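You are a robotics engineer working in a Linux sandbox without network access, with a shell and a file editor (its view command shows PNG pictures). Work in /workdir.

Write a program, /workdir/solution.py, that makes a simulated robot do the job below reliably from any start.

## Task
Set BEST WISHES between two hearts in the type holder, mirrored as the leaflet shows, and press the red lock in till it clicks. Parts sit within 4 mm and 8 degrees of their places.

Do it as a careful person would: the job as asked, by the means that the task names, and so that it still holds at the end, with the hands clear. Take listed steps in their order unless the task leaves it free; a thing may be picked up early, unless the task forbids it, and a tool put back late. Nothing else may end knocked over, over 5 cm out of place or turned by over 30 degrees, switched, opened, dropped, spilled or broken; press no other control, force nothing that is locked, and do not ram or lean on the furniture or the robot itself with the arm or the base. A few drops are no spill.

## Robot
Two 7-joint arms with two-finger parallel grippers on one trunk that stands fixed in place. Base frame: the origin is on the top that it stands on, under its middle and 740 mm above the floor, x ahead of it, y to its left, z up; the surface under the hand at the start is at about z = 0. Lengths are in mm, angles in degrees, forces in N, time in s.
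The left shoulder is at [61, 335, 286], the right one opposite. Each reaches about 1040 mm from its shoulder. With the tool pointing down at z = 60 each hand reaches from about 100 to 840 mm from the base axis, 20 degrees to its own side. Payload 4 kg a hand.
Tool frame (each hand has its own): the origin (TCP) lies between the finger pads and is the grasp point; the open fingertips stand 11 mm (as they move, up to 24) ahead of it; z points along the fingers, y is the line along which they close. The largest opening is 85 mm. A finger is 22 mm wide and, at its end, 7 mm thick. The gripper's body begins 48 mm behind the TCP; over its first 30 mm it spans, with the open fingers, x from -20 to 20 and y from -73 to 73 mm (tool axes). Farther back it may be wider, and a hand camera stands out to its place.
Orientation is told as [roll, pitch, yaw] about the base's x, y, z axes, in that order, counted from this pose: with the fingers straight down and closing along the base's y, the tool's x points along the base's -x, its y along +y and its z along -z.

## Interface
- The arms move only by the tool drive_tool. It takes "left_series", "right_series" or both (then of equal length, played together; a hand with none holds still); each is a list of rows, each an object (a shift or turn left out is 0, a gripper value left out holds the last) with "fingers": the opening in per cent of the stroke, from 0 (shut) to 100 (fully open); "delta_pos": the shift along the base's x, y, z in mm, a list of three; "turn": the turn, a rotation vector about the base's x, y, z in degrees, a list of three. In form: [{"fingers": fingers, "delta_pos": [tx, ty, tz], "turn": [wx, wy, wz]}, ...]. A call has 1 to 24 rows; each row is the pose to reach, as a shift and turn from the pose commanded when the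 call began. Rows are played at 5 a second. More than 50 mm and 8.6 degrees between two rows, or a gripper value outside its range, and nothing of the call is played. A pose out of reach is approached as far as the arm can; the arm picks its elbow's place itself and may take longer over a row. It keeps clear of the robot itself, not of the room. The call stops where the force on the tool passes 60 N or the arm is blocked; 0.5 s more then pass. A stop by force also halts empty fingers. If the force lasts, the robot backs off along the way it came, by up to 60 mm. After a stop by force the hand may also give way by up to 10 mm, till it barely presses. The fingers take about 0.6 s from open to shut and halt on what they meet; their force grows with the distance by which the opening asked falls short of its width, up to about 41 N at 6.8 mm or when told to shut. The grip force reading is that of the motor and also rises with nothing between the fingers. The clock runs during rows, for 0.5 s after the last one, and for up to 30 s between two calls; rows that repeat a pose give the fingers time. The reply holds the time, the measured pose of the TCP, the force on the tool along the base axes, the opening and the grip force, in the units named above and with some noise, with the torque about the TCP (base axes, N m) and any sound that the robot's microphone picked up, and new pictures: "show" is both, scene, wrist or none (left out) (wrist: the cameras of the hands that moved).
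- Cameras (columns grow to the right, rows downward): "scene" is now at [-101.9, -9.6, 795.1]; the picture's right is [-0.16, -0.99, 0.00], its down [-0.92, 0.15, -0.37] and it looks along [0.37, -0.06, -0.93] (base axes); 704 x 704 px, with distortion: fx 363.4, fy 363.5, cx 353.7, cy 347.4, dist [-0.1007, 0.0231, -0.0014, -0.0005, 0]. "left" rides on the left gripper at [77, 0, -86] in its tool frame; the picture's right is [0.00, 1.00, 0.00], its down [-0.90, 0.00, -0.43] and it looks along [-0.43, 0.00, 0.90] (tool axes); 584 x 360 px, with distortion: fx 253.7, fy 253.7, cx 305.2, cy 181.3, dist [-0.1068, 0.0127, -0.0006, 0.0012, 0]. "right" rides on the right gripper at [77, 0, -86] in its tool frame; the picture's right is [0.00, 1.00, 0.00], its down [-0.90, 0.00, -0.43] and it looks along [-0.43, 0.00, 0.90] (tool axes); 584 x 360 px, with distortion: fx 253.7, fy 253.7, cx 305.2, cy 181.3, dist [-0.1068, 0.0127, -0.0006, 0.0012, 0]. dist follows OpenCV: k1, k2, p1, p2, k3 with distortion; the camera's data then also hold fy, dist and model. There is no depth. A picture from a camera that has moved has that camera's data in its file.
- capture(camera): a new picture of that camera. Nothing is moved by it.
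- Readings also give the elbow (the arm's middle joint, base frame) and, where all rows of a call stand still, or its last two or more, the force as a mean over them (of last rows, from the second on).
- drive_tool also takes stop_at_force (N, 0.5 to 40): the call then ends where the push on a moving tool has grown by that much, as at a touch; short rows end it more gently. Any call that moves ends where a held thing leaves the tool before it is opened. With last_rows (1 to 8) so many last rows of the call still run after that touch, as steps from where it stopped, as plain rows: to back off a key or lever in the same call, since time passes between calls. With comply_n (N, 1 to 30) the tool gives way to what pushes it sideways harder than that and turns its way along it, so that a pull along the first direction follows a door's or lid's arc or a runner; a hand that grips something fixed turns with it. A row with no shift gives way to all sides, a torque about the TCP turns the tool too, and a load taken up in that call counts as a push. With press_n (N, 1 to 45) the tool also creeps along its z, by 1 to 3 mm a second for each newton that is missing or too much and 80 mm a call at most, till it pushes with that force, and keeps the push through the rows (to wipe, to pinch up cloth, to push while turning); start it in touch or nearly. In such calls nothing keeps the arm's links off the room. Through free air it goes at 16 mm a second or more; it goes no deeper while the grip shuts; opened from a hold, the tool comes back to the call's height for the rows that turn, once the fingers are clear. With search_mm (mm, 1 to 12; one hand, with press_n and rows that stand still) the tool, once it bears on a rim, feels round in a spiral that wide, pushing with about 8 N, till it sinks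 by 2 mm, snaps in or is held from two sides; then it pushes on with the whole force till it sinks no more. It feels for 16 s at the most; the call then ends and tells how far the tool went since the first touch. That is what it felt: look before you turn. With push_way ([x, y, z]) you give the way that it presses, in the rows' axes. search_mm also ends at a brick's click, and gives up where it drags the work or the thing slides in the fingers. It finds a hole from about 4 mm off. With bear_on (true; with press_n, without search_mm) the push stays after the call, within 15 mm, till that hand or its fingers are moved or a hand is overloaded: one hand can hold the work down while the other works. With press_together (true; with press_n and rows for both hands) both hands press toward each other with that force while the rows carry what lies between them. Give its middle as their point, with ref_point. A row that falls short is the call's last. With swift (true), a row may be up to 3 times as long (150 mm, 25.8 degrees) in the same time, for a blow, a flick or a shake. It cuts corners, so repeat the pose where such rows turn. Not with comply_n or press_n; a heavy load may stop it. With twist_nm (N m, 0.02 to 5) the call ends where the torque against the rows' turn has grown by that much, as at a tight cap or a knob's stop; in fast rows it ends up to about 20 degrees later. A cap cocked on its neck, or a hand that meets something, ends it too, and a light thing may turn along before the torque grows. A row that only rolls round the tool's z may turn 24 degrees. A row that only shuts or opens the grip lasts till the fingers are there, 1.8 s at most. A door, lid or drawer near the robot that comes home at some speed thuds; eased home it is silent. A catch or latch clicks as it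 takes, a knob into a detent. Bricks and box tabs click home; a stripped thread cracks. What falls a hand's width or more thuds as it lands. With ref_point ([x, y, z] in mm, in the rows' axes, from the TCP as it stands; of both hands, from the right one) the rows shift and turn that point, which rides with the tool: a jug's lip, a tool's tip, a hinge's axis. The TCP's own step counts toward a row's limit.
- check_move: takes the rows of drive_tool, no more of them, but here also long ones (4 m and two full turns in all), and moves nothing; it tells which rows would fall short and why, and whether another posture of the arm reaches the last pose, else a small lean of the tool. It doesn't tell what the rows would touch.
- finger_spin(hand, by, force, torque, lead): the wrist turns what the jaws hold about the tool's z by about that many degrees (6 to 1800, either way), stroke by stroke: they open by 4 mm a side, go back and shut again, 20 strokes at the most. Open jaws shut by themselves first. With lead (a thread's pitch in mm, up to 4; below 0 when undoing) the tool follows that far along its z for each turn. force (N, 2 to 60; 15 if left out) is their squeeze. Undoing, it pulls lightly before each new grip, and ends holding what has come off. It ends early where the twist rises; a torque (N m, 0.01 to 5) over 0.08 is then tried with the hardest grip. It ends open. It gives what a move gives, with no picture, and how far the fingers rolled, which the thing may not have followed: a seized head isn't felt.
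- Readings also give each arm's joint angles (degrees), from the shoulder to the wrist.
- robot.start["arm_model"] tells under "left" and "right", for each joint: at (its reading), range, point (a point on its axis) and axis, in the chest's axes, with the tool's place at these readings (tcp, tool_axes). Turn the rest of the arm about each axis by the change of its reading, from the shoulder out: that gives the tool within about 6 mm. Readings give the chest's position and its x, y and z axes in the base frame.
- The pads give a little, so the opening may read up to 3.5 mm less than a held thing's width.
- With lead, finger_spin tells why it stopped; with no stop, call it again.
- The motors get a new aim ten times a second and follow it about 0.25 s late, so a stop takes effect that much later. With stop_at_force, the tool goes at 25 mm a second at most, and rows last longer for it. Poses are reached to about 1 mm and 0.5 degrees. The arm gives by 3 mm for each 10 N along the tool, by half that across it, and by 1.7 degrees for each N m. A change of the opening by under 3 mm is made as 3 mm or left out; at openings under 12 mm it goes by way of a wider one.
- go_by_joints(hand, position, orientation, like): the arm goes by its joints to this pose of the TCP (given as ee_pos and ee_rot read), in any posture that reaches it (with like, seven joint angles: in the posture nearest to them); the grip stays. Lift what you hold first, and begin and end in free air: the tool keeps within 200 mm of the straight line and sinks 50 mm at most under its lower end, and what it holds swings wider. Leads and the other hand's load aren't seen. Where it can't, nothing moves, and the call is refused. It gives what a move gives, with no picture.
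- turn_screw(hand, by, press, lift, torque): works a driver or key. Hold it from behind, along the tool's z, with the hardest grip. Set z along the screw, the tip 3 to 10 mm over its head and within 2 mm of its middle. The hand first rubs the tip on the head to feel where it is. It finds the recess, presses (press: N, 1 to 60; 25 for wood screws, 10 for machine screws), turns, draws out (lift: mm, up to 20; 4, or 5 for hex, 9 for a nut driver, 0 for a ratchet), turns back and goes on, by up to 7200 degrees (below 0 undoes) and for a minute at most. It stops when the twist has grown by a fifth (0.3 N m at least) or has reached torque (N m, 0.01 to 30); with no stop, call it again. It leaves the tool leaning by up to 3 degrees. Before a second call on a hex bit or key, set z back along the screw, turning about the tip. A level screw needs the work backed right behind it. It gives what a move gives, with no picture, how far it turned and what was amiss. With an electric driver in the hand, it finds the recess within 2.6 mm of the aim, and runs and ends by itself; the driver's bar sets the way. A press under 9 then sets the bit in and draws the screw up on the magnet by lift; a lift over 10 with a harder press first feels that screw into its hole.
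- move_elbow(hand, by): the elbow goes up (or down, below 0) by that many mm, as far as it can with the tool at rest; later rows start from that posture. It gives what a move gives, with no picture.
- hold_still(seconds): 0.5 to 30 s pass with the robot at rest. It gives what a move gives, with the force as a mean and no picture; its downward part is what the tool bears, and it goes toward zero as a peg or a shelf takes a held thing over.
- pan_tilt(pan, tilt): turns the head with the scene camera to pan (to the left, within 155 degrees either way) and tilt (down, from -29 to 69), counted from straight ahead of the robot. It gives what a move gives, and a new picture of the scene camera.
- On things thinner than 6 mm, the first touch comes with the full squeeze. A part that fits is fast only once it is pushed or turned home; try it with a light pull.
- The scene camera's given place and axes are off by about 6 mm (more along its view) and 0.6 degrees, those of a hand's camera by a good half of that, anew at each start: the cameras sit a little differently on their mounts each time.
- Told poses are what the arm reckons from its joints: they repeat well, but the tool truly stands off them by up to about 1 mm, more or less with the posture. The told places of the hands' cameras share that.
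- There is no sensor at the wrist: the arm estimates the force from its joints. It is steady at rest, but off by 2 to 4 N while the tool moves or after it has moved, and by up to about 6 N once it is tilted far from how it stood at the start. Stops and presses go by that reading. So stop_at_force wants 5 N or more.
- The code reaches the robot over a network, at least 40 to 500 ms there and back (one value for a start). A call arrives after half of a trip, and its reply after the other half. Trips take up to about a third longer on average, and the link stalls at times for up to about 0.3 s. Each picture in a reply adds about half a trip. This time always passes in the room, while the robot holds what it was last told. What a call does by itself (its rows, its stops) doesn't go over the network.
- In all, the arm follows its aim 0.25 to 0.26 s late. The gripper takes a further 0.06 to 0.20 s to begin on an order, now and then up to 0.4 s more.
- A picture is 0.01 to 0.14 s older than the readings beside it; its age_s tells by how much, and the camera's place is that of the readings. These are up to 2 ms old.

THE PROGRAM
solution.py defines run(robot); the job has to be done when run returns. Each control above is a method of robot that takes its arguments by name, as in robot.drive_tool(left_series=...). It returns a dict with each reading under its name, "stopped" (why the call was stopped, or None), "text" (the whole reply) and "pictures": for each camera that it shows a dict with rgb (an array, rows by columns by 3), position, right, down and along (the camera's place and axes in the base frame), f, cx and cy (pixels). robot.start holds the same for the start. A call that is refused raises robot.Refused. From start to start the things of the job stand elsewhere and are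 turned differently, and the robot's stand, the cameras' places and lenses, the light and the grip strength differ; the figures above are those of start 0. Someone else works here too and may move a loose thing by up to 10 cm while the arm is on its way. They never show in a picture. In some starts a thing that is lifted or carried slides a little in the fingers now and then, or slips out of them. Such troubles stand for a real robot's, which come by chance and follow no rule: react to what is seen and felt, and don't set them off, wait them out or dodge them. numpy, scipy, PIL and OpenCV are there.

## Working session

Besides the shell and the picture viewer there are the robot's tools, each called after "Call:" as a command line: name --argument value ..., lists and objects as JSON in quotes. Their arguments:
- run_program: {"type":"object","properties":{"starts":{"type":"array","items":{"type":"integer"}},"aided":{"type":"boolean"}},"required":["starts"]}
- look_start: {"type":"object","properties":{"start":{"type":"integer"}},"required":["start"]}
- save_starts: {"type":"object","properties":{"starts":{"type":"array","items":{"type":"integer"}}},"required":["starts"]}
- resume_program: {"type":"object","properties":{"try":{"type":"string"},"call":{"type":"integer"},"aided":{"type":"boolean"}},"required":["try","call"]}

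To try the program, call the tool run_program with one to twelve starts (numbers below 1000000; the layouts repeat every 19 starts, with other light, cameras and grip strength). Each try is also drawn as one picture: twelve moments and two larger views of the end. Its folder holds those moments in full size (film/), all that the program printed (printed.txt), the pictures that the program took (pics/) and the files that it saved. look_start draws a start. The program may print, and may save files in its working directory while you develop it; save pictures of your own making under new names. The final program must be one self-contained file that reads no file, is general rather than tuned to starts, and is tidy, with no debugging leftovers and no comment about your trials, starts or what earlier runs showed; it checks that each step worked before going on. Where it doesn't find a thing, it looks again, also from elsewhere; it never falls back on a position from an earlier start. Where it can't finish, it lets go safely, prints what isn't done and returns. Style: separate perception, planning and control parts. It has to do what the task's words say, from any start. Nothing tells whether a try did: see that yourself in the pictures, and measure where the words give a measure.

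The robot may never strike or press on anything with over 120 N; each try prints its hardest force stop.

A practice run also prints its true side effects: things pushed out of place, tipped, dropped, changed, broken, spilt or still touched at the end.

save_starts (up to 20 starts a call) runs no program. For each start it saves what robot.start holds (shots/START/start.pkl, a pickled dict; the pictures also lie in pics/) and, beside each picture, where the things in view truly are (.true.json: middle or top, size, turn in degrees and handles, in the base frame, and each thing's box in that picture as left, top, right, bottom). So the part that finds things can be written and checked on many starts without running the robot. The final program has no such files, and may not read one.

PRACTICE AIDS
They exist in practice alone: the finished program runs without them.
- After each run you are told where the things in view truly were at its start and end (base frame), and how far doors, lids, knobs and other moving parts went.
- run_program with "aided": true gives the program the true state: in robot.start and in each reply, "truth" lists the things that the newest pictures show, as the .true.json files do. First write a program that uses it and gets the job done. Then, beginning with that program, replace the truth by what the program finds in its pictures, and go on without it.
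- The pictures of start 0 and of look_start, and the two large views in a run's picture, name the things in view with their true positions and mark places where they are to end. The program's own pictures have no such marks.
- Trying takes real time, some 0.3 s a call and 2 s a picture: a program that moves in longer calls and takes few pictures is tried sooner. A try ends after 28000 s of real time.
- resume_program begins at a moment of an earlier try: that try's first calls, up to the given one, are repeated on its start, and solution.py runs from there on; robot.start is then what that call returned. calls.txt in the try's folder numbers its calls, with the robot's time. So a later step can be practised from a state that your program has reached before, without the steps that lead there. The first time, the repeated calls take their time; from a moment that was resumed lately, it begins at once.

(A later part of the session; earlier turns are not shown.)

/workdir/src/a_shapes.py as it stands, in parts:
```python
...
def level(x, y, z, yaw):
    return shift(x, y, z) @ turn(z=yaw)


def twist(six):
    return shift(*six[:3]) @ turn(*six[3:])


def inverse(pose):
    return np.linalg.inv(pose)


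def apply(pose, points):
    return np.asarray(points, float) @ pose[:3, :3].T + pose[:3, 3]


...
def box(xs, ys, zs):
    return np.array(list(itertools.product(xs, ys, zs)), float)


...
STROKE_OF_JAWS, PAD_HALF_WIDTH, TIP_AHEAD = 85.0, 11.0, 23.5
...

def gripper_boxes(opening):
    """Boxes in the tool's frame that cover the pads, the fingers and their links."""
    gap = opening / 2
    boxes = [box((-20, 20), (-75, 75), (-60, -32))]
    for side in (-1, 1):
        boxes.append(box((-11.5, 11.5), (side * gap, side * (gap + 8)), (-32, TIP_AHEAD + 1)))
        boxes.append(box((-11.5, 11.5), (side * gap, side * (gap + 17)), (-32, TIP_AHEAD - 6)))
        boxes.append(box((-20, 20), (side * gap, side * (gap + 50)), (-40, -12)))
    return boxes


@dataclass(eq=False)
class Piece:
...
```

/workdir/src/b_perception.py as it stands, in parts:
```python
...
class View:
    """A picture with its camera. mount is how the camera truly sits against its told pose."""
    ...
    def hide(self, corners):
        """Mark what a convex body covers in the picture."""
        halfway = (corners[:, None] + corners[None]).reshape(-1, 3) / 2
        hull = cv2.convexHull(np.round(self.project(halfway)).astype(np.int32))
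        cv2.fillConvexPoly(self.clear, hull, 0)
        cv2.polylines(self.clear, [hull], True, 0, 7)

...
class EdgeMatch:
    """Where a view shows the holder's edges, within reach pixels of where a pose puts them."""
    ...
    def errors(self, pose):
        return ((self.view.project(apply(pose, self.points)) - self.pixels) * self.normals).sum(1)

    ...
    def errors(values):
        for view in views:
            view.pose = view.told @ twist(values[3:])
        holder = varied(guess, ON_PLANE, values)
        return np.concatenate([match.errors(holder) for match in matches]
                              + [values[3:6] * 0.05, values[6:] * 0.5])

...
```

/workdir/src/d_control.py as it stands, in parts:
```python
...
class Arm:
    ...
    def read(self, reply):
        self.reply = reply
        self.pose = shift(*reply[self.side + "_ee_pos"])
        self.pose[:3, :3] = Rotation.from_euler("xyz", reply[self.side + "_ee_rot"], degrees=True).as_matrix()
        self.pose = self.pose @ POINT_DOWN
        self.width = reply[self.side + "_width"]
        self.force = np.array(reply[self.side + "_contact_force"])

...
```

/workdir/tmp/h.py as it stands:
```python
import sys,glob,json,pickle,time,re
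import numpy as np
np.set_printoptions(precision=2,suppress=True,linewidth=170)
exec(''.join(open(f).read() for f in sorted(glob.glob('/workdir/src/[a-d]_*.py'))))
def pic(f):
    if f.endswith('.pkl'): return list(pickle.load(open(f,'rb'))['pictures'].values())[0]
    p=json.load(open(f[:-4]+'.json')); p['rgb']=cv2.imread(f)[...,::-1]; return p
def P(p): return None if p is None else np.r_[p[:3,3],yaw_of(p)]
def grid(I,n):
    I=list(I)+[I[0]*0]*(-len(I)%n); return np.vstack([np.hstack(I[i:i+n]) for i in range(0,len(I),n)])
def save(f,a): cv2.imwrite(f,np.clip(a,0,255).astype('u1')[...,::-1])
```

```bash
cd /workdir; python3 - <<'E'
s=open('src/a_shapes.py').read()
a=s.index('def gripper_boxes'); b=s.index('@dataclass')
s=s[:a]+'''def finger_boxes(opening):
    """Boxes in the tool's frame around the pads, the fingers behind them and their knuckles."""
    return [((-half, half), sorted((side * opening / 2, side * (opening / 2 + thick))), heights)
            for half, thick, heights in ((PAD_HALF_WIDTH, 7.5, (-14, TIP_AHEAD)), (8, 14, (-14, 16)),
                                         (16, 40, (-48, -12)))
            for side in (-1, 1)]


'''+s[b:]
open('src/a_shapes.py','w').write(s)
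E
cat >> tmp/h.py <<'E'
def mounts(run):
    out={};side=None
    for l in open(f'runs/{run}/log.txt'):
        m=re.match(r'\s*[\d.]+ ([lr]) ',l)
        if m: side={'l':'left','r':'right'}[m[1]]
        if l.strip().startswith('mount (array'):
            v=[float(x) for x in re.findall(r'-?\d+\.?\d*',l)]; out[side]=twist(v[:6]); out['H']=level(*v[6:10])
    return out
_c=np.eye(4); _c[:3,:3]=np.array([[0,1,0],[-.9028,0,-.43],[-.43,0,.9028]]).T; _c[:3,3]=76.8,0,-85.5
def tool_of(v): return v.told@inverse(_c)
def pics(run,side=''): return sorted(glob.glob(f'runs/{run}/pics/*{side}.png'),key=lambda f:int(f.split('/')[-1].split('_')[0]))
E
cat > tmp/v.py <<'E'
from h import *
M=mounts('008_start10'); I=[]
for f in pics('008_start10','right')[-2:]:
    v=View(pic(f),M['right'])
    for b in finger_boxes(21): v.hide(apply(tool_of(v),box(*b)))
    H=level(396.41,12.94,0,146.03); m=EdgeMatch(v,H,2); e=m.errors(H); print(m.expected,len(e),(abs(e)<1).sum())
    a=v.rgb*1.3; a[v.clear==0]+=(0,30,0); a=cv2.resize(a,None,fx=3,fy=3,interpolation=cv2.INTER_CUBIC)
    for p,x in zip(m.pixels,e): cv2.circle(a,tuple((p*3+1).round().astype(int).tolist()),1,(0,0,255) if abs(x)<1 else (255,0,0),-1)
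    I.append(a[390:1080,570:1260][::-1,::-1])
M=mounts('008_start16'); J=[]
fs=[f for f in pics('008_start16') if 'scene' not in f][12:]
for k in range(7):
    for j in (1,3):
        J.append(cv2.resize(pic(fs[k*5+j])['rgb'][185:275,260:350][::-1,::-1].copy(),(197,197),interpolation=cv2.INTER_CUBIC))
save('tmp/a.png',np.vstack([np.hstack(I)[:,:1379],np.hstack(J[::2]),np.hstack(J[1::2])]))
E
python3 tmp/v.py
```

```text
181 150 131
140 87 85
```

View /workdir/tmp/a.png

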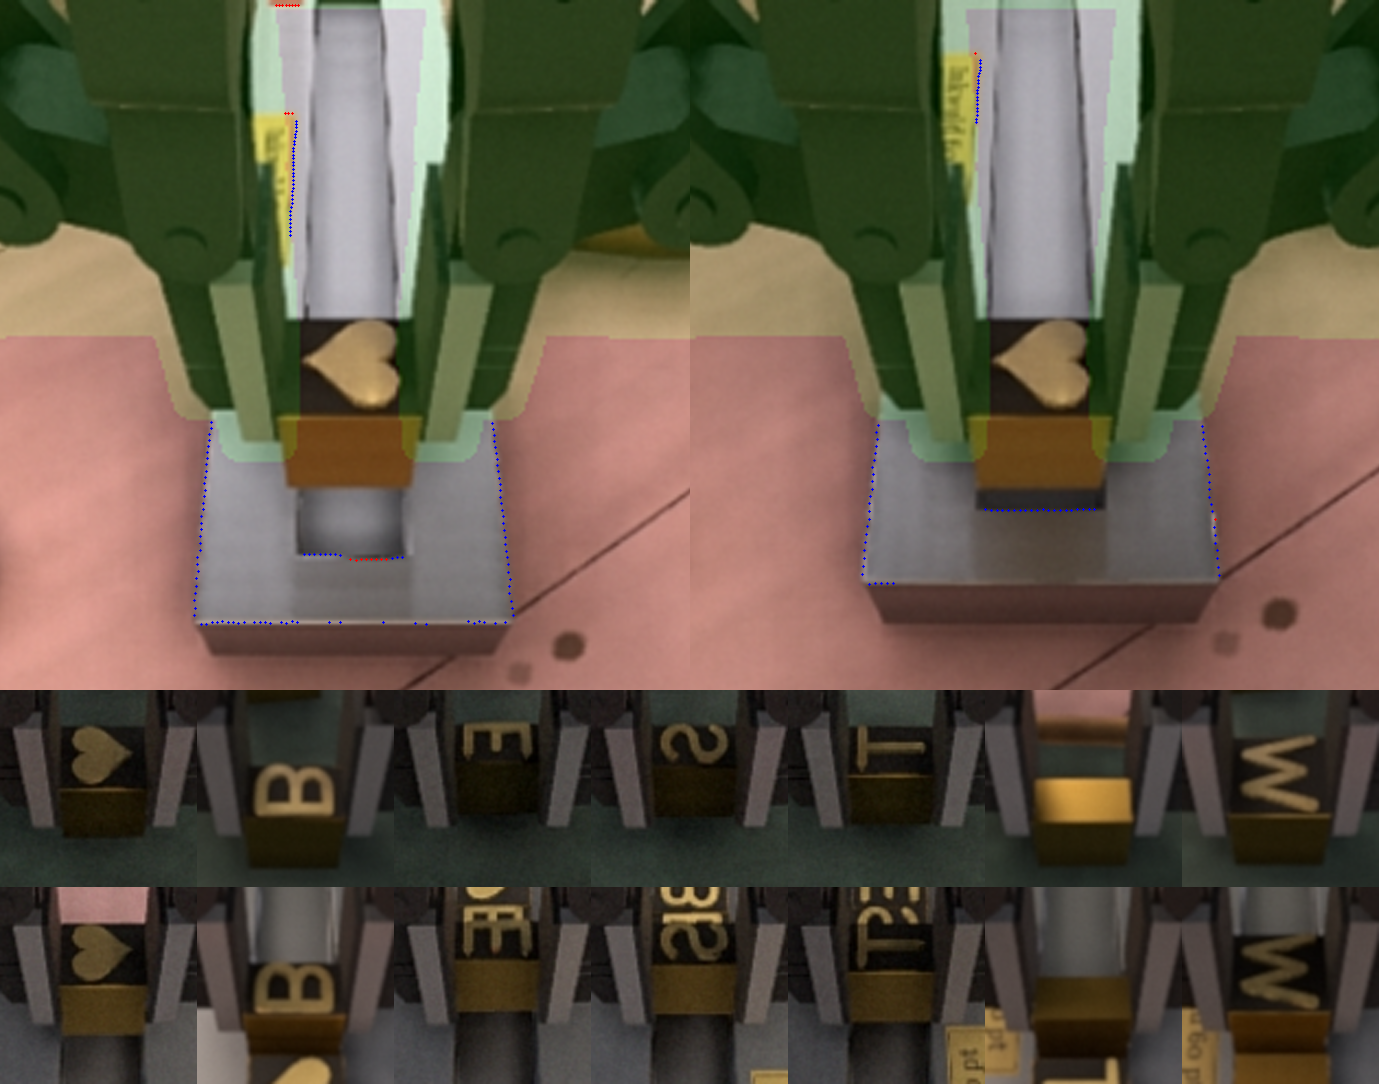

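```bash
cd /workdir && cat b.sh lg.sh && wc -l src/* && cat src/a_shapes.py
```

```text
cd /workdir; cat src/[a-d]_*.py > solution.py; [ "$1" = final ] || cat src/z_dev.py $1 >> solution.py; python3 -c "import solution"
# usage: lg.sh run pattern [tail]
grep -v ^truth /workdir/runs/$1/log.txt | sed 's/  */ /g; s/\[ /[/g; s/ \]/]/g' | grep -E "$2" | tail -${3:-20} | cut -c1-${4:-260}
  188 src/a_shapes.py
  312 src/b_perception.py
   98 src/c_planning.py
  202 src/d_control.py
   49 src/z_dev.py
  849 total
"""Set "heart BEST WISHES heart" in the type holder and press the spring lock home.

The file has five parts: geometry, the shapes of the things, perception, planning and control.
Lengths are in mm, angles in degrees, forces in N. Poses are 4 x 4 matrices in the base frame.

The holder's frame lies on the table under the middle of its slot, with y toward the handle.
A piece's frame lies in the middle of its foot, with y toward the top of its letter.
"""
import itertools
import math
from dataclasses import dataclass
from functools import lru_cache

import cv2
import numpy as np
from scipy.ndimage import map_coordinates
from scipy.optimize import least_squares
from scipy.spatial.transform import Rotation
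from scipy.special import expit


# ======================================================================================
# Geometry
# ======================================================================================

def shift(x=0.0, y=0.0, z=0.0):
    pose = np.eye(4)
    pose[:3, 3] = x, y, z
    return pose


def turn(x=0.0, y=0.0, z=0.0):
    pose = np.eye(4)
    pose[:3, :3] = cv2.Rodrigues(np.radians([x, y, z]))[0]
    return pose


def level(x, y, z, yaw):
    return shift(x, y, z) @ turn(z=yaw)


def twist(six):
    return shift(*six[:3]) @ turn(*six[3:])


def inverse(pose):
    return np.linalg.inv(pose)


def apply(pose, points):
    return np.asarray(points, float) @ pose[:3, :3].T + pose[:3, 3]


def yaw_of(pose):
    """The heading of a pose, taken from its y axis, so that it serves for the tool too."""
    return math.degrees(math.atan2(-pose[0, 1], pose[1, 1]))


def wrap(angle, period=360.0):
    return (angle + period / 2) % period - period / 2


def turn_between(start, end):
    """The rotation vector, about the base's axes, that takes one pose's axes to the other's."""
    return Rotation.from_matrix(end[:3, :3] @ start[:3, :3].T).as_rotvec(degrees=True)


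def distance(a, b):
    return float(np.linalg.norm(a[:3, 3] - b[:3, 3]))


def angle(a, b):
    return float(np.linalg.norm(turn_between(a, b)))


def box(xs, ys, zs):
    return np.array(list(itertools.product(xs, ys, zs)), float)


def plane_grid(half_x, half_y, step):
    """Points of the plane z = 0 as rows by columns by 3, with the origin in the middle."""
    nx, ny = int(half_x / step), int(half_y / step)
    x, y = np.meshgrid(np.arange(-nx, nx + 1) * step, np.arange(-ny, ny + 1) * step)
    return np.stack([x, y, np.zeros_like(x)], -1).astype(float)


# ======================================================================================
# The shapes of the things
# ======================================================================================

HEART, SPACE, LOCK = "heart", "word space", "lock"
LINE = (HEART, *"BEST", SPACE, *"WISHES", HEART, LOCK)      # from the holder's +x end on
WIDTH = {HEART: 19, SPACE: 11, LOCK: 20, "A": 17, "B": 14, "E": 12, "H": 16, "I": 9,
         "O": 18, "S": 13, "T": 15, "W": 21}
TWO_WAY = {SPACE, LOCK, "H", "I", "O", "S"}                 # the same after half a turn
BODY_DEPTH, BODY_HEIGHT, RELIEF_HEIGHT, STROKE = 21.0, 20.0, 22.25, 2.3
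CAP_WIDTH, CAP_DEPTH, CAP_RADIUS, LOCK_HEIGHT = 18.0, 18.0, 2.5, 32.0

RIM_Z, FLOOR_Z, FELT_Z = 20.0, 12.0, 6.0
HOLDER_TOP = (-119.2, 119.2, -29.9, 29.9)                   # rectangles as x0, x1, y0, y1
SLOT = (-105.4, 105.4, -10.95, 10.95)
LABEL = (-30.1, 30.1, -27.05, -15.1)
RED_MARK = (-102.8, -88.55, -26.2, -15.05)
HANDLE = (-11.0, 11.0, 30.0, 106.0)
CASE = (-117.5, 117.5, -75.0, 75.0)
FELT = (-111.5, 111.5, -69.0, 69.0)
LEAFLET_HALF_WIDTH, LEAFLET_HEIGHT, LEAFLET_LEAN = 210.0, 265.0, 26.0

STROKE_OF_JAWS, PAD_HALF_WIDTH, TIP_AHEAD = 85.0, 11.0, 23.5
POINT_DOWN = turn(y=180)


def arc(x, y, rx, ry, start, end):
    t = np.radians(np.linspace(start, end, 25))
    return list(zip(x + rx * np.cos(t), y + ry * np.sin(t)))


def letter_strokes(letter):
    """The middle lines of a letter's strokes, mirrored as they are on the type."""
    h = 6.75
    return {
        "A": [[(-6.5, -h), (0, h), (6.5, -h)], [(-4.5, -2.7), (4.5, -2.7)]],
        "B": [[(5, -h), (5, h), *arc(0, 3.51, 4.15, 3.24, 90, 270), (5, 0.27),
               *arc(0, -3.24, 5, 3.51, 90, 270), (5, -h)]],
        "E": [[(-4, h), (4, h), (4, -h), (-4, -h)], [(4, 0.27), (-2.75, 0.27)]],
        "H": [[(-6, h), (-6, -h)], [(6, h), (6, -h)], [(-6, 0), (6, 0)]],
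        "I": [[(-2, h), (2, h)], [(0, h), (0, -h)], [(-2, -h), (2, -h)]],
        "O": [arc(0, 0, 7, h, 0, 360)],
        "S": [arc(0, h / 2, 4.5, h / 2, 153, -90) + arc(0, -h / 2, 4.5, h / 2, 90, 333)],
        "T": [[(-5.5, h), (5.5, h)], [(0, h), (0, -h)]],
        "W": [[(-8.5, h), (-4.4, -h), (0, 4.6), (4.4, -h), (8.5, h)]],
    }[letter]


def heart_outline():
    t = np.linspace(0, 2 * np.pi, 61)
    y = 13 * np.cos(t) - 5 * np.cos(2 * t) - 2 * np.cos(3 * t) - np.cos(4 * t)
    return np.stack([8 * np.sin(t) ** 3, y / 2 + 1.3], -1)


def distance_to_lines(lines, points):
    starts = np.concatenate([np.array(line)[:-1] for line in lines])
    spans = np.concatenate([np.diff(line, axis=0) for line in lines])
    offsets = points[..., None, :2] - starts
    share = np.clip((offsets * spans).sum(-1) / ((spans ** 2).sum(-1) + 1e-12), 0, 1)
    return np.linalg.norm(offsets - share[..., None] * spans, axis=-1).min(-1)


def outside_rectangle(rectangle, points):
    """How far points lie outside a rectangle; below 0 inside it."""
    x0, x1, y0, y1 = rectangle
    x, y = points[..., 0], points[..., 1]
    return np.maximum(np.maximum(x0 - x, x - x1), np.maximum(y0 - y, y - y1))


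def outside_relief(kind, points):
    """How far points of a type's face lie outside its bright relief; below 0 on it."""
    if kind != HEART:
        return distance_to_lines(letter_strokes(kind), points) - STROKE / 2
    outline = heart_outline().astype(np.float32)
    inside = [cv2.pointPolygonTest(outline, (x, y), True) for x, y, _ in points.reshape(-1, 3)]
    return -np.reshape(inside, points.shape[:-1])


def height_of(kind):
    return {SPACE: BODY_HEIGHT, LOCK: LOCK_HEIGHT}.get(kind, RELIEF_HEIGHT)


def corners_of(kind):
    half = WIDTH[kind] / 2
    return box((-half, half), (-BODY_DEPTH / 2, BODY_DEPTH / 2), (0, height_of(kind)))


def finger_boxes(opening):
    """Boxes in the tool's frame around the pads, the fingers behind them and their knuckles."""
    return [((-half, half), sorted((side * opening / 2, side * (opening / 2 + thick))), heights)
            for half, thick, heights in ((PAD_HALF_WIDTH, 7.5, (-14, TIP_AHEAD)), (8, 14, (-14, 16)),
                                         (16, 40, (-48, -12)))
            for side in (-1, 1)]


@dataclass(eq=False)
class Piece:
    kind: str
    pose: np.ndarray
    score: float = 0.0
```

```bash
cd /workdir && cat src/b_perception.py
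```

```text
# ======================================================================================
# Perception
# ======================================================================================

SURE = 0.9                  # the correlation from which a fitted shape counts as seen
ON_PLANE = (0, 1, 5)        # the freedoms of a thing that rests on something: x, y and yaw


def camera_pose(picture):
    u, _, vt = np.linalg.svd(np.array([picture[k] for k in ("right", "down", "along")], float).T)
    pose = shift(*picture["position"])
    pose[:3, :3] = u @ vt
    return pose


class View:
    """A picture with its camera. mount is how the camera truly sits against its told pose."""

    def __init__(self, picture, mount=np.eye(4)):
        self.told = camera_pose(picture)
        self.pose = self.told @ mount
        self.focal = np.array([picture["f"], picture.get("fy", picture["f"])])
        self.middle = np.array([picture["cx"], picture["cy"]])
        self.dist = picture.get("dist", np.zeros(5))
        self.rgb = np.asarray(picture["rgb"], np.float32)
        red, green, blue = cv2.split(self.rgb)
        self.gold = green - blue
        self.chroma = np.dstack([red - green, green - blue]) / (red + green + blue + 40)[..., None]
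        self.clear = np.zeros(self.gold.shape, np.uint8)
        self.clear[3:-3, 3:-3] = 1

    def project(self, points):
        local = (np.asarray(points, float) - self.pose[:3, 3]) @ self.pose[:3, :3]
        depth = np.maximum(local[..., 2], 0.4 * np.hypot(local[..., 0], local[..., 1]) + 1e-6)
        x, y = local[..., 0] / depth, local[..., 1] / depth
        k1, k2, p1, p2, k3 = self.dist
        r2 = x * x + y * y
        gain = 1 + r2 * (k1 + r2 * (k2 + r2 * k3))
        bent = np.stack([x * gain + 2 * p1 * x * y + p2 * (r2 + 2 * x * x),
                         y * gain + p1 * (r2 + 2 * y * y) + 2 * p2 * x * y], -1)
        return bent * self.focal + self.middle

    def hide(self, corners):
        """Mark what a convex body covers in the picture."""
        halfway = (corners[:, None] + corners[None]).reshape(-1, 3) / 2
        hull = cv2.convexHull(np.round(self.project(halfway)).astype(np.int32))
        cv2.fillConvexPoly(self.clear, hull, 0)
        cv2.polylines(self.clear, [hull], True, 0, 7)

    def shows(self, points):
        return sample(self.clear, self.project(points)[None], cv2.INTER_NEAREST)[0] > 0


def sample(image, pixels, how=cv2.INTER_LINEAR):
    return cv2.remap(image, pixels.astype(np.float32), None, how, borderMode=cv2.BORDER_REPLICATE)


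def sample_finely(image, pixels):
    return map_coordinates(image, [pixels[..., 1], pixels[..., 0]], float, order=1, mode="nearest")


def standardised(values):
    centred = values.ravel() - values.mean()
    return centred / (np.linalg.norm(centred) + 1e-9)


def varied(pose, freedoms, values):
    six = np.zeros(6)
    six[list(freedoms)] = values[:len(freedoms)]
    return pose @ twist(six)


# ---- coarse search -------------------------------------------------------------------

def search(view, image, templates, centre, reach, step, yaws, least):
    """Look for level patterns in the plane through centre.

    Gives (score, name, pose) of each match that correlates by least or more, the best first.
    """
    grid = plane_grid(reach, reach, step)
    matches = []
    for yaw in yaws:
        frame = level(*centre, yaw)
        top_view = sample(image, view.project(apply(frame, grid)))
        for name, template in templates.items():
            scores = cv2.matchTemplate(top_view, template, cv2.TM_CCOEFF_NORMED)
            peaks = (scores >= least) & (scores < 0.999) & (scores == cv2.dilate(scores, np.ones((9, 9))))
            for row, column in zip(*np.nonzero(peaks)):
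                point = grid[row + template.shape[0] // 2, column + template.shape[1] // 2]
                matches.append((float(scores[row, column]), name, frame @ shift(*point)))
    matches.sort(key=lambda match: -match[0])
    return [match for match in matches if view.shows([match[2][:3, 3]])[0]]


def painted(half_x, half_y, step, patches):
    """A template of chroma: coloured rectangles on the table's pink."""
    grid = plane_grid(half_x, half_y, step)
    template = np.tile(np.float32([0.12, 0.01]), grid.shape[:2] + (1,))
    for rectangle, chroma in patches:
        cover = expit(-outside_rectangle(rectangle, grid) / (0.4 * step))[..., None]
        template += cover * (np.float32(chroma) - template)
    return template


def spot_holder(view, near, reach):
    """The holder's rough pose, or None."""
    template = painted(128, 38, 2.5, [(HOLDER_TOP, (-0.01, -0.02)), (LABEL, (0.06, 0.17)),
                                      (RED_MARK, (0.35, 0.0))])
    matches = search(view, view.chroma, {"holder": template}, (*near, RIM_Z), reach, 2.5,
                     range(0, 360, 3), 0.6)
    return matches[0][2] @ shift(z=-RIM_Z) if matches else None


def spot_cases(view, near, reach):
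    """The rough poses of the type cases."""
    template = painted(128, 86, 4, [(CASE, (0.14, 0.14)), (FELT, (-0.06, 0.04))])
    cases = []
    for _, _, pose in search(view, view.chroma, {"case": template}, (*near, FELT_Z), reach, 4,
                             range(-180, 0, 4), 0.6):
        if all(distance(pose, case) > 130 for case in cases):
            cases.append(pose)
    return cases[:2]


def spot_leaflet(view, near, reach):
    """The rough pose of the middle of the leaflet's foot, with y to its back, or None."""
    sheet = (-LEAFLET_HALF_WIDTH, LEAFLET_HALF_WIDTH, 0, 100)
    template = painted(LEAFLET_HALF_WIDTH + 70, 45, 4, [(sheet, (0.04, 0.06))])
    matches = search(view, view.chroma, {"leaflet": template}, (*near, 0), reach, 4,
                     range(-150, -29, 2), 0.55)
    return matches[0][2] if matches else None


# ---- the holder's edges --------------------------------------------------------------

@lru_cache(None)
def holder_edges():
    """Points on the edges of the holder's top, their directions, their outward normals and
    the way in which the colour changes outward."""
    rows = []
    for (x0, x1, y0, y1), colour, ends_only in (
            (HOLDER_TOP, (1, -1, 0), False), (LABEL, (-0.5, -0.5, 1), False),
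            (RED_MARK, (-1, 1, 0), False), (SLOT, (0.33, 0.33, 0.33), True)):
        for y in np.arange(y0 + 1.5, y1 - 1, 1.0):
            rows += [[(x, y, RIM_Z), (0, 1, 0), (out, 0, 0), colour] for x, out in ((x0, -1), (x1, 1))]
        for x in () if ends_only else np.arange(x0 + 1.5, x1 - 1, 1.5):
            rows += [[(x, y, RIM_Z), (1, 0, 0), (0, out, 0), colour] for y, out in ((y0, -1), (y1, 1))]
    return np.array(rows, float).transpose(1, 0, 2)


class EdgeMatch:
    """Where a view shows the holder's edges, within reach pixels of where a pose puts them."""

    def __init__(self, view, pose, reach):
        edges = holder_edges()
        points, directions, outward, colours = edges[:, view.shows(apply(pose, edges[0]))]
        self.view, self.expected = view, len(points)
        self.points, self.pixels, self.normals = points, np.zeros((0, 2)), np.zeros((0, 2))
        if not self.expected:
            return
        pixels = view.project(apply(pose, points))
        normals = (view.project(apply(pose, points + 0.1 * directions)) - pixels)[:, ::-1] * (1, -1)
        outward = view.project(apply(pose, points + 0.1 * outward)) - pixels
        normals *= (np.sign((normals * outward).sum(1)) / np.linalg.norm(normals, axis=1))[:, None]
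        steps = np.arange(-reach - 1, reach + 1.01, 0.25)
        strips = sample(view.rgb, pixels[:, None] + steps[:, None] * normals[:, None], cv2.INTER_CUBIC)
        rise = ((strips[:, 8:] - strips[:, :-8]) * colours[:, None]).sum(2)
        peak = rise[:, 1:-1].argmax(1) + 1
        before, top, after = (rise[np.arange(len(peak)), peak + k] for k in (-1, 0, 1))
        found = (top > 10) & (top > before) & (top > after)
        offsets = steps[peak + 4] + 0.125 * (before - after) / np.minimum(before - 2 * top + after, -1e-6)
        self.points, self.normals = points[found], normals[found]
        self.pixels = (pixels + offsets[:, None] * normals)[found]

    def errors(self, pose):
        return ((self.view.project(apply(pose, self.points)) - self.pixels) * self.normals).sum(1)

    def confirms(self, pose):
        """Whether most edges lie where the pose puts them, enough to fix it along the slot too."""
        good = np.abs(self.errors(pose)) < 1.0
        fixing = good & (np.abs(self.errors(pose @ shift(x=5))) > 1.5)
        return good.sum() > max(50, 0.55 * self.expected) and fixing.sum() >= 7


def fit_holder(view, guess, reaches=(6, 3, 2)):
    """The holder's exact pose near a guess, or None if its edges are not there."""
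    pose = guess
    for reach in reaches:
        match = EdgeMatch(view, pose, reach)
        fit = least_squares(lambda v: np.r_[match.errors(varied(pose, ON_PLANE, v)), 0.02 * v],
                            np.zeros(3), loss="soft_l1", f_scale=0.3)
        pose = varied(pose, ON_PLANE, fit.x)
    return pose if match.confirms(pose) else None


def fit_mount(views, guess):
    """Find how a hand's camera truly sits from several views of the resting holder.

    Gives the mount and the holder's pose, or None if the views do not agree.
    """
    def errors(values):
        for view in views:
            view.pose = view.told @ twist(values[3:])
        holder = varied(guess, ON_PLANE, values)
        return np.concatenate([match.errors(holder) for match in matches]
                              + [values[3:6] * 0.05, values[6:] * 0.5])

    values = np.zeros(9)
    for reach in (16, 10, 6, 3, 2):
        matches = [EdgeMatch(view, varied(guess, ON_PLANE, values), reach) for view in views]
        values = least_squares(errors, values, loss="soft_l1", f_scale=0.3).x
        errors(values)
    holder = varied(guess, ON_PLANE, values)
    return (twist(values[3:]), holder) if all(match.confirms(holder) for match in matches) else None


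# ---- the pieces ----------------------------------------------------------------------

@lru_cache(None)
def top_pattern(kind, step):
    """Points of a piece's top and how far each lies outside the part that stands out in colour."""
    if kind in (SPACE, LOCK):
        x, y = (WIDTH[kind] / 2, BODY_DEPTH / 2) if kind == SPACE else (CAP_WIDTH / 2, CAP_DEPTH / 2)
        grid = plane_grid(x + 3, y + 3, step)
        return grid, outside_rectangle((-x, x, -y, y), grid)
    grid = plane_grid(WIDTH[kind] / 2, BODY_DEPTH / 2 - 1, step)
    return grid, outside_relief(kind, grid)


def fit_pattern(view, pattern, pose, freedoms):
    """Fit a flat golden pattern to a view. Gives its pose and its correlation."""
    points, outside = pattern

    def errors(values):
        seen = sample_finely(view.gold, view.project(apply(varied(pose, freedoms, values), points)))
        model = expit((values[-2] - outside) / (0.35 * np.exp(values[-1])))
        return np.r_[standardised(seen) - standardised(model), 0.003 * values[:-2],
                     0.2 * values[-2], 0.05 * values[-1]]

    fit = least_squares(errors, np.zeros(len(freedoms) + 2), max_nfev=30, ftol=1e-4)
    return varied(pose, freedoms, fit.x), 1 - fit.cost


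@lru_cache(None)
def cap_points():
    """Points on the rounded corners of the lock's cap."""
    x, y = CAP_WIDTH / 2 - CAP_RADIUS, CAP_DEPTH / 2 - CAP_RADIUS
    ways = box((0, 0.5, 1), (0, 0.5, 1), (0, 0.5, 1))[1:]
    ways *= CAP_RADIUS / np.linalg.norm(ways, axis=1)[:, None]
    centres = box((-x, x), (-y, y), (BODY_HEIGHT + CAP_RADIUS, LOCK_HEIGHT - CAP_RADIUS))
    return np.concatenate([c + ways * s for c, s in zip(centres, box((-1, 1), (-1, 1), (-1, 1)))])


def outside_hull(corners, pixels):
    """How far pixels lie outside the convex hull of corners; below 0 inside it."""
    hull = corners[cv2.convexHull(corners.astype(np.float32), returnPoints=False)[:, 0]]
    normals = (np.roll(hull, -1, 0) - hull)[:, ::-1] * (1, -1)
    normals /= np.linalg.norm(normals, axis=1)[:, None] + 1e-12
    return (pixels @ normals.T - (hull * normals).sum(1)).max(-1)


def pixels_around(corners, margin):
    low, high = np.floor(corners.min(0) - margin), np.ceil(corners.max(0) + margin)
    pixels = np.mgrid[low[0]:high[0] + 1, low[1]:high[1] + 1].reshape(2, -1).T
    return pixels[outside_hull(corners, pixels) < margin]


def fit_cap(view, pose, freedoms):
    """Fit the outline of the lock's red cap to a view. Gives the lock's pose and the correlation."""
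    def errors(values):
        outline = view.project(apply(varied(pose, freedoms, values), cap_points()))
        return np.r_[seen - standardised(expit(-outside_hull(outline, pixels) / 0.6)), 0.003 * values]

    for _ in range(2):
        pixels = pixels_around(view.project(apply(pose, cap_points())), 7)
        seen = standardised(np.clip(sample_finely(view.chroma[..., 0], pixels), 0.16, 0.3))
        fit = least_squares(errors, np.zeros(len(freedoms)), max_nfev=20, ftol=1e-4)
        pose = varied(pose, freedoms, fit.x)
    return pose, 1 - fit.cost


def fit_piece(view, kind, guess, freedoms=ON_PLANE):
    if kind == LOCK:
        return Piece(kind, *fit_cap(view, guess, freedoms))
    top = shift(z=height_of(kind))
    pose, score = fit_pattern(view, top_pattern(kind, 0.4), guess @ top, freedoms)
    return Piece(kind, pose @ inverse(top), score)


def find_pieces(view, kinds, centre, reach):
    """The pieces of these kinds that stand upright on the level of centre, within reach of it."""
    fitted = []
    for height in {height_of(kind) for kind in kinds}:
        templates = {kind: expit(-top_pattern(kind, 0.8)[1] / 0.5).astype(np.float32)
                     for kind in kinds if height_of(kind) == height}
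        image = view.chroma[..., 0].copy() if LOCK in templates else view.gold
        tried = {kind: [] for kind in templates}
        for _, kind, pose in search(view, image, templates, np.add(centre, (0, 0, height)), reach + 14,
                                    0.8, range(0, 360, 10), 0.7):
            period = 180 if kind in TWO_WAY else 360
            if len(tried[kind]) < 10 and not any(
                    distance(pose, other) < 6 and abs(wrap(yaw_of(pose) - yaw_of(other), period)) < 35
                    for other in tried[kind]):
                tried[kind].append(pose)
                fitted.append(fit_piece(view, kind, pose @ shift(z=-height)))
    pieces = []
    for piece in sorted(fitted, key=lambda piece: -piece.score):
        if piece.score >= SURE and all(distance(piece.pose, other.pose) > 9 for other in pieces):
            pieces.append(piece)
    return pieces
```

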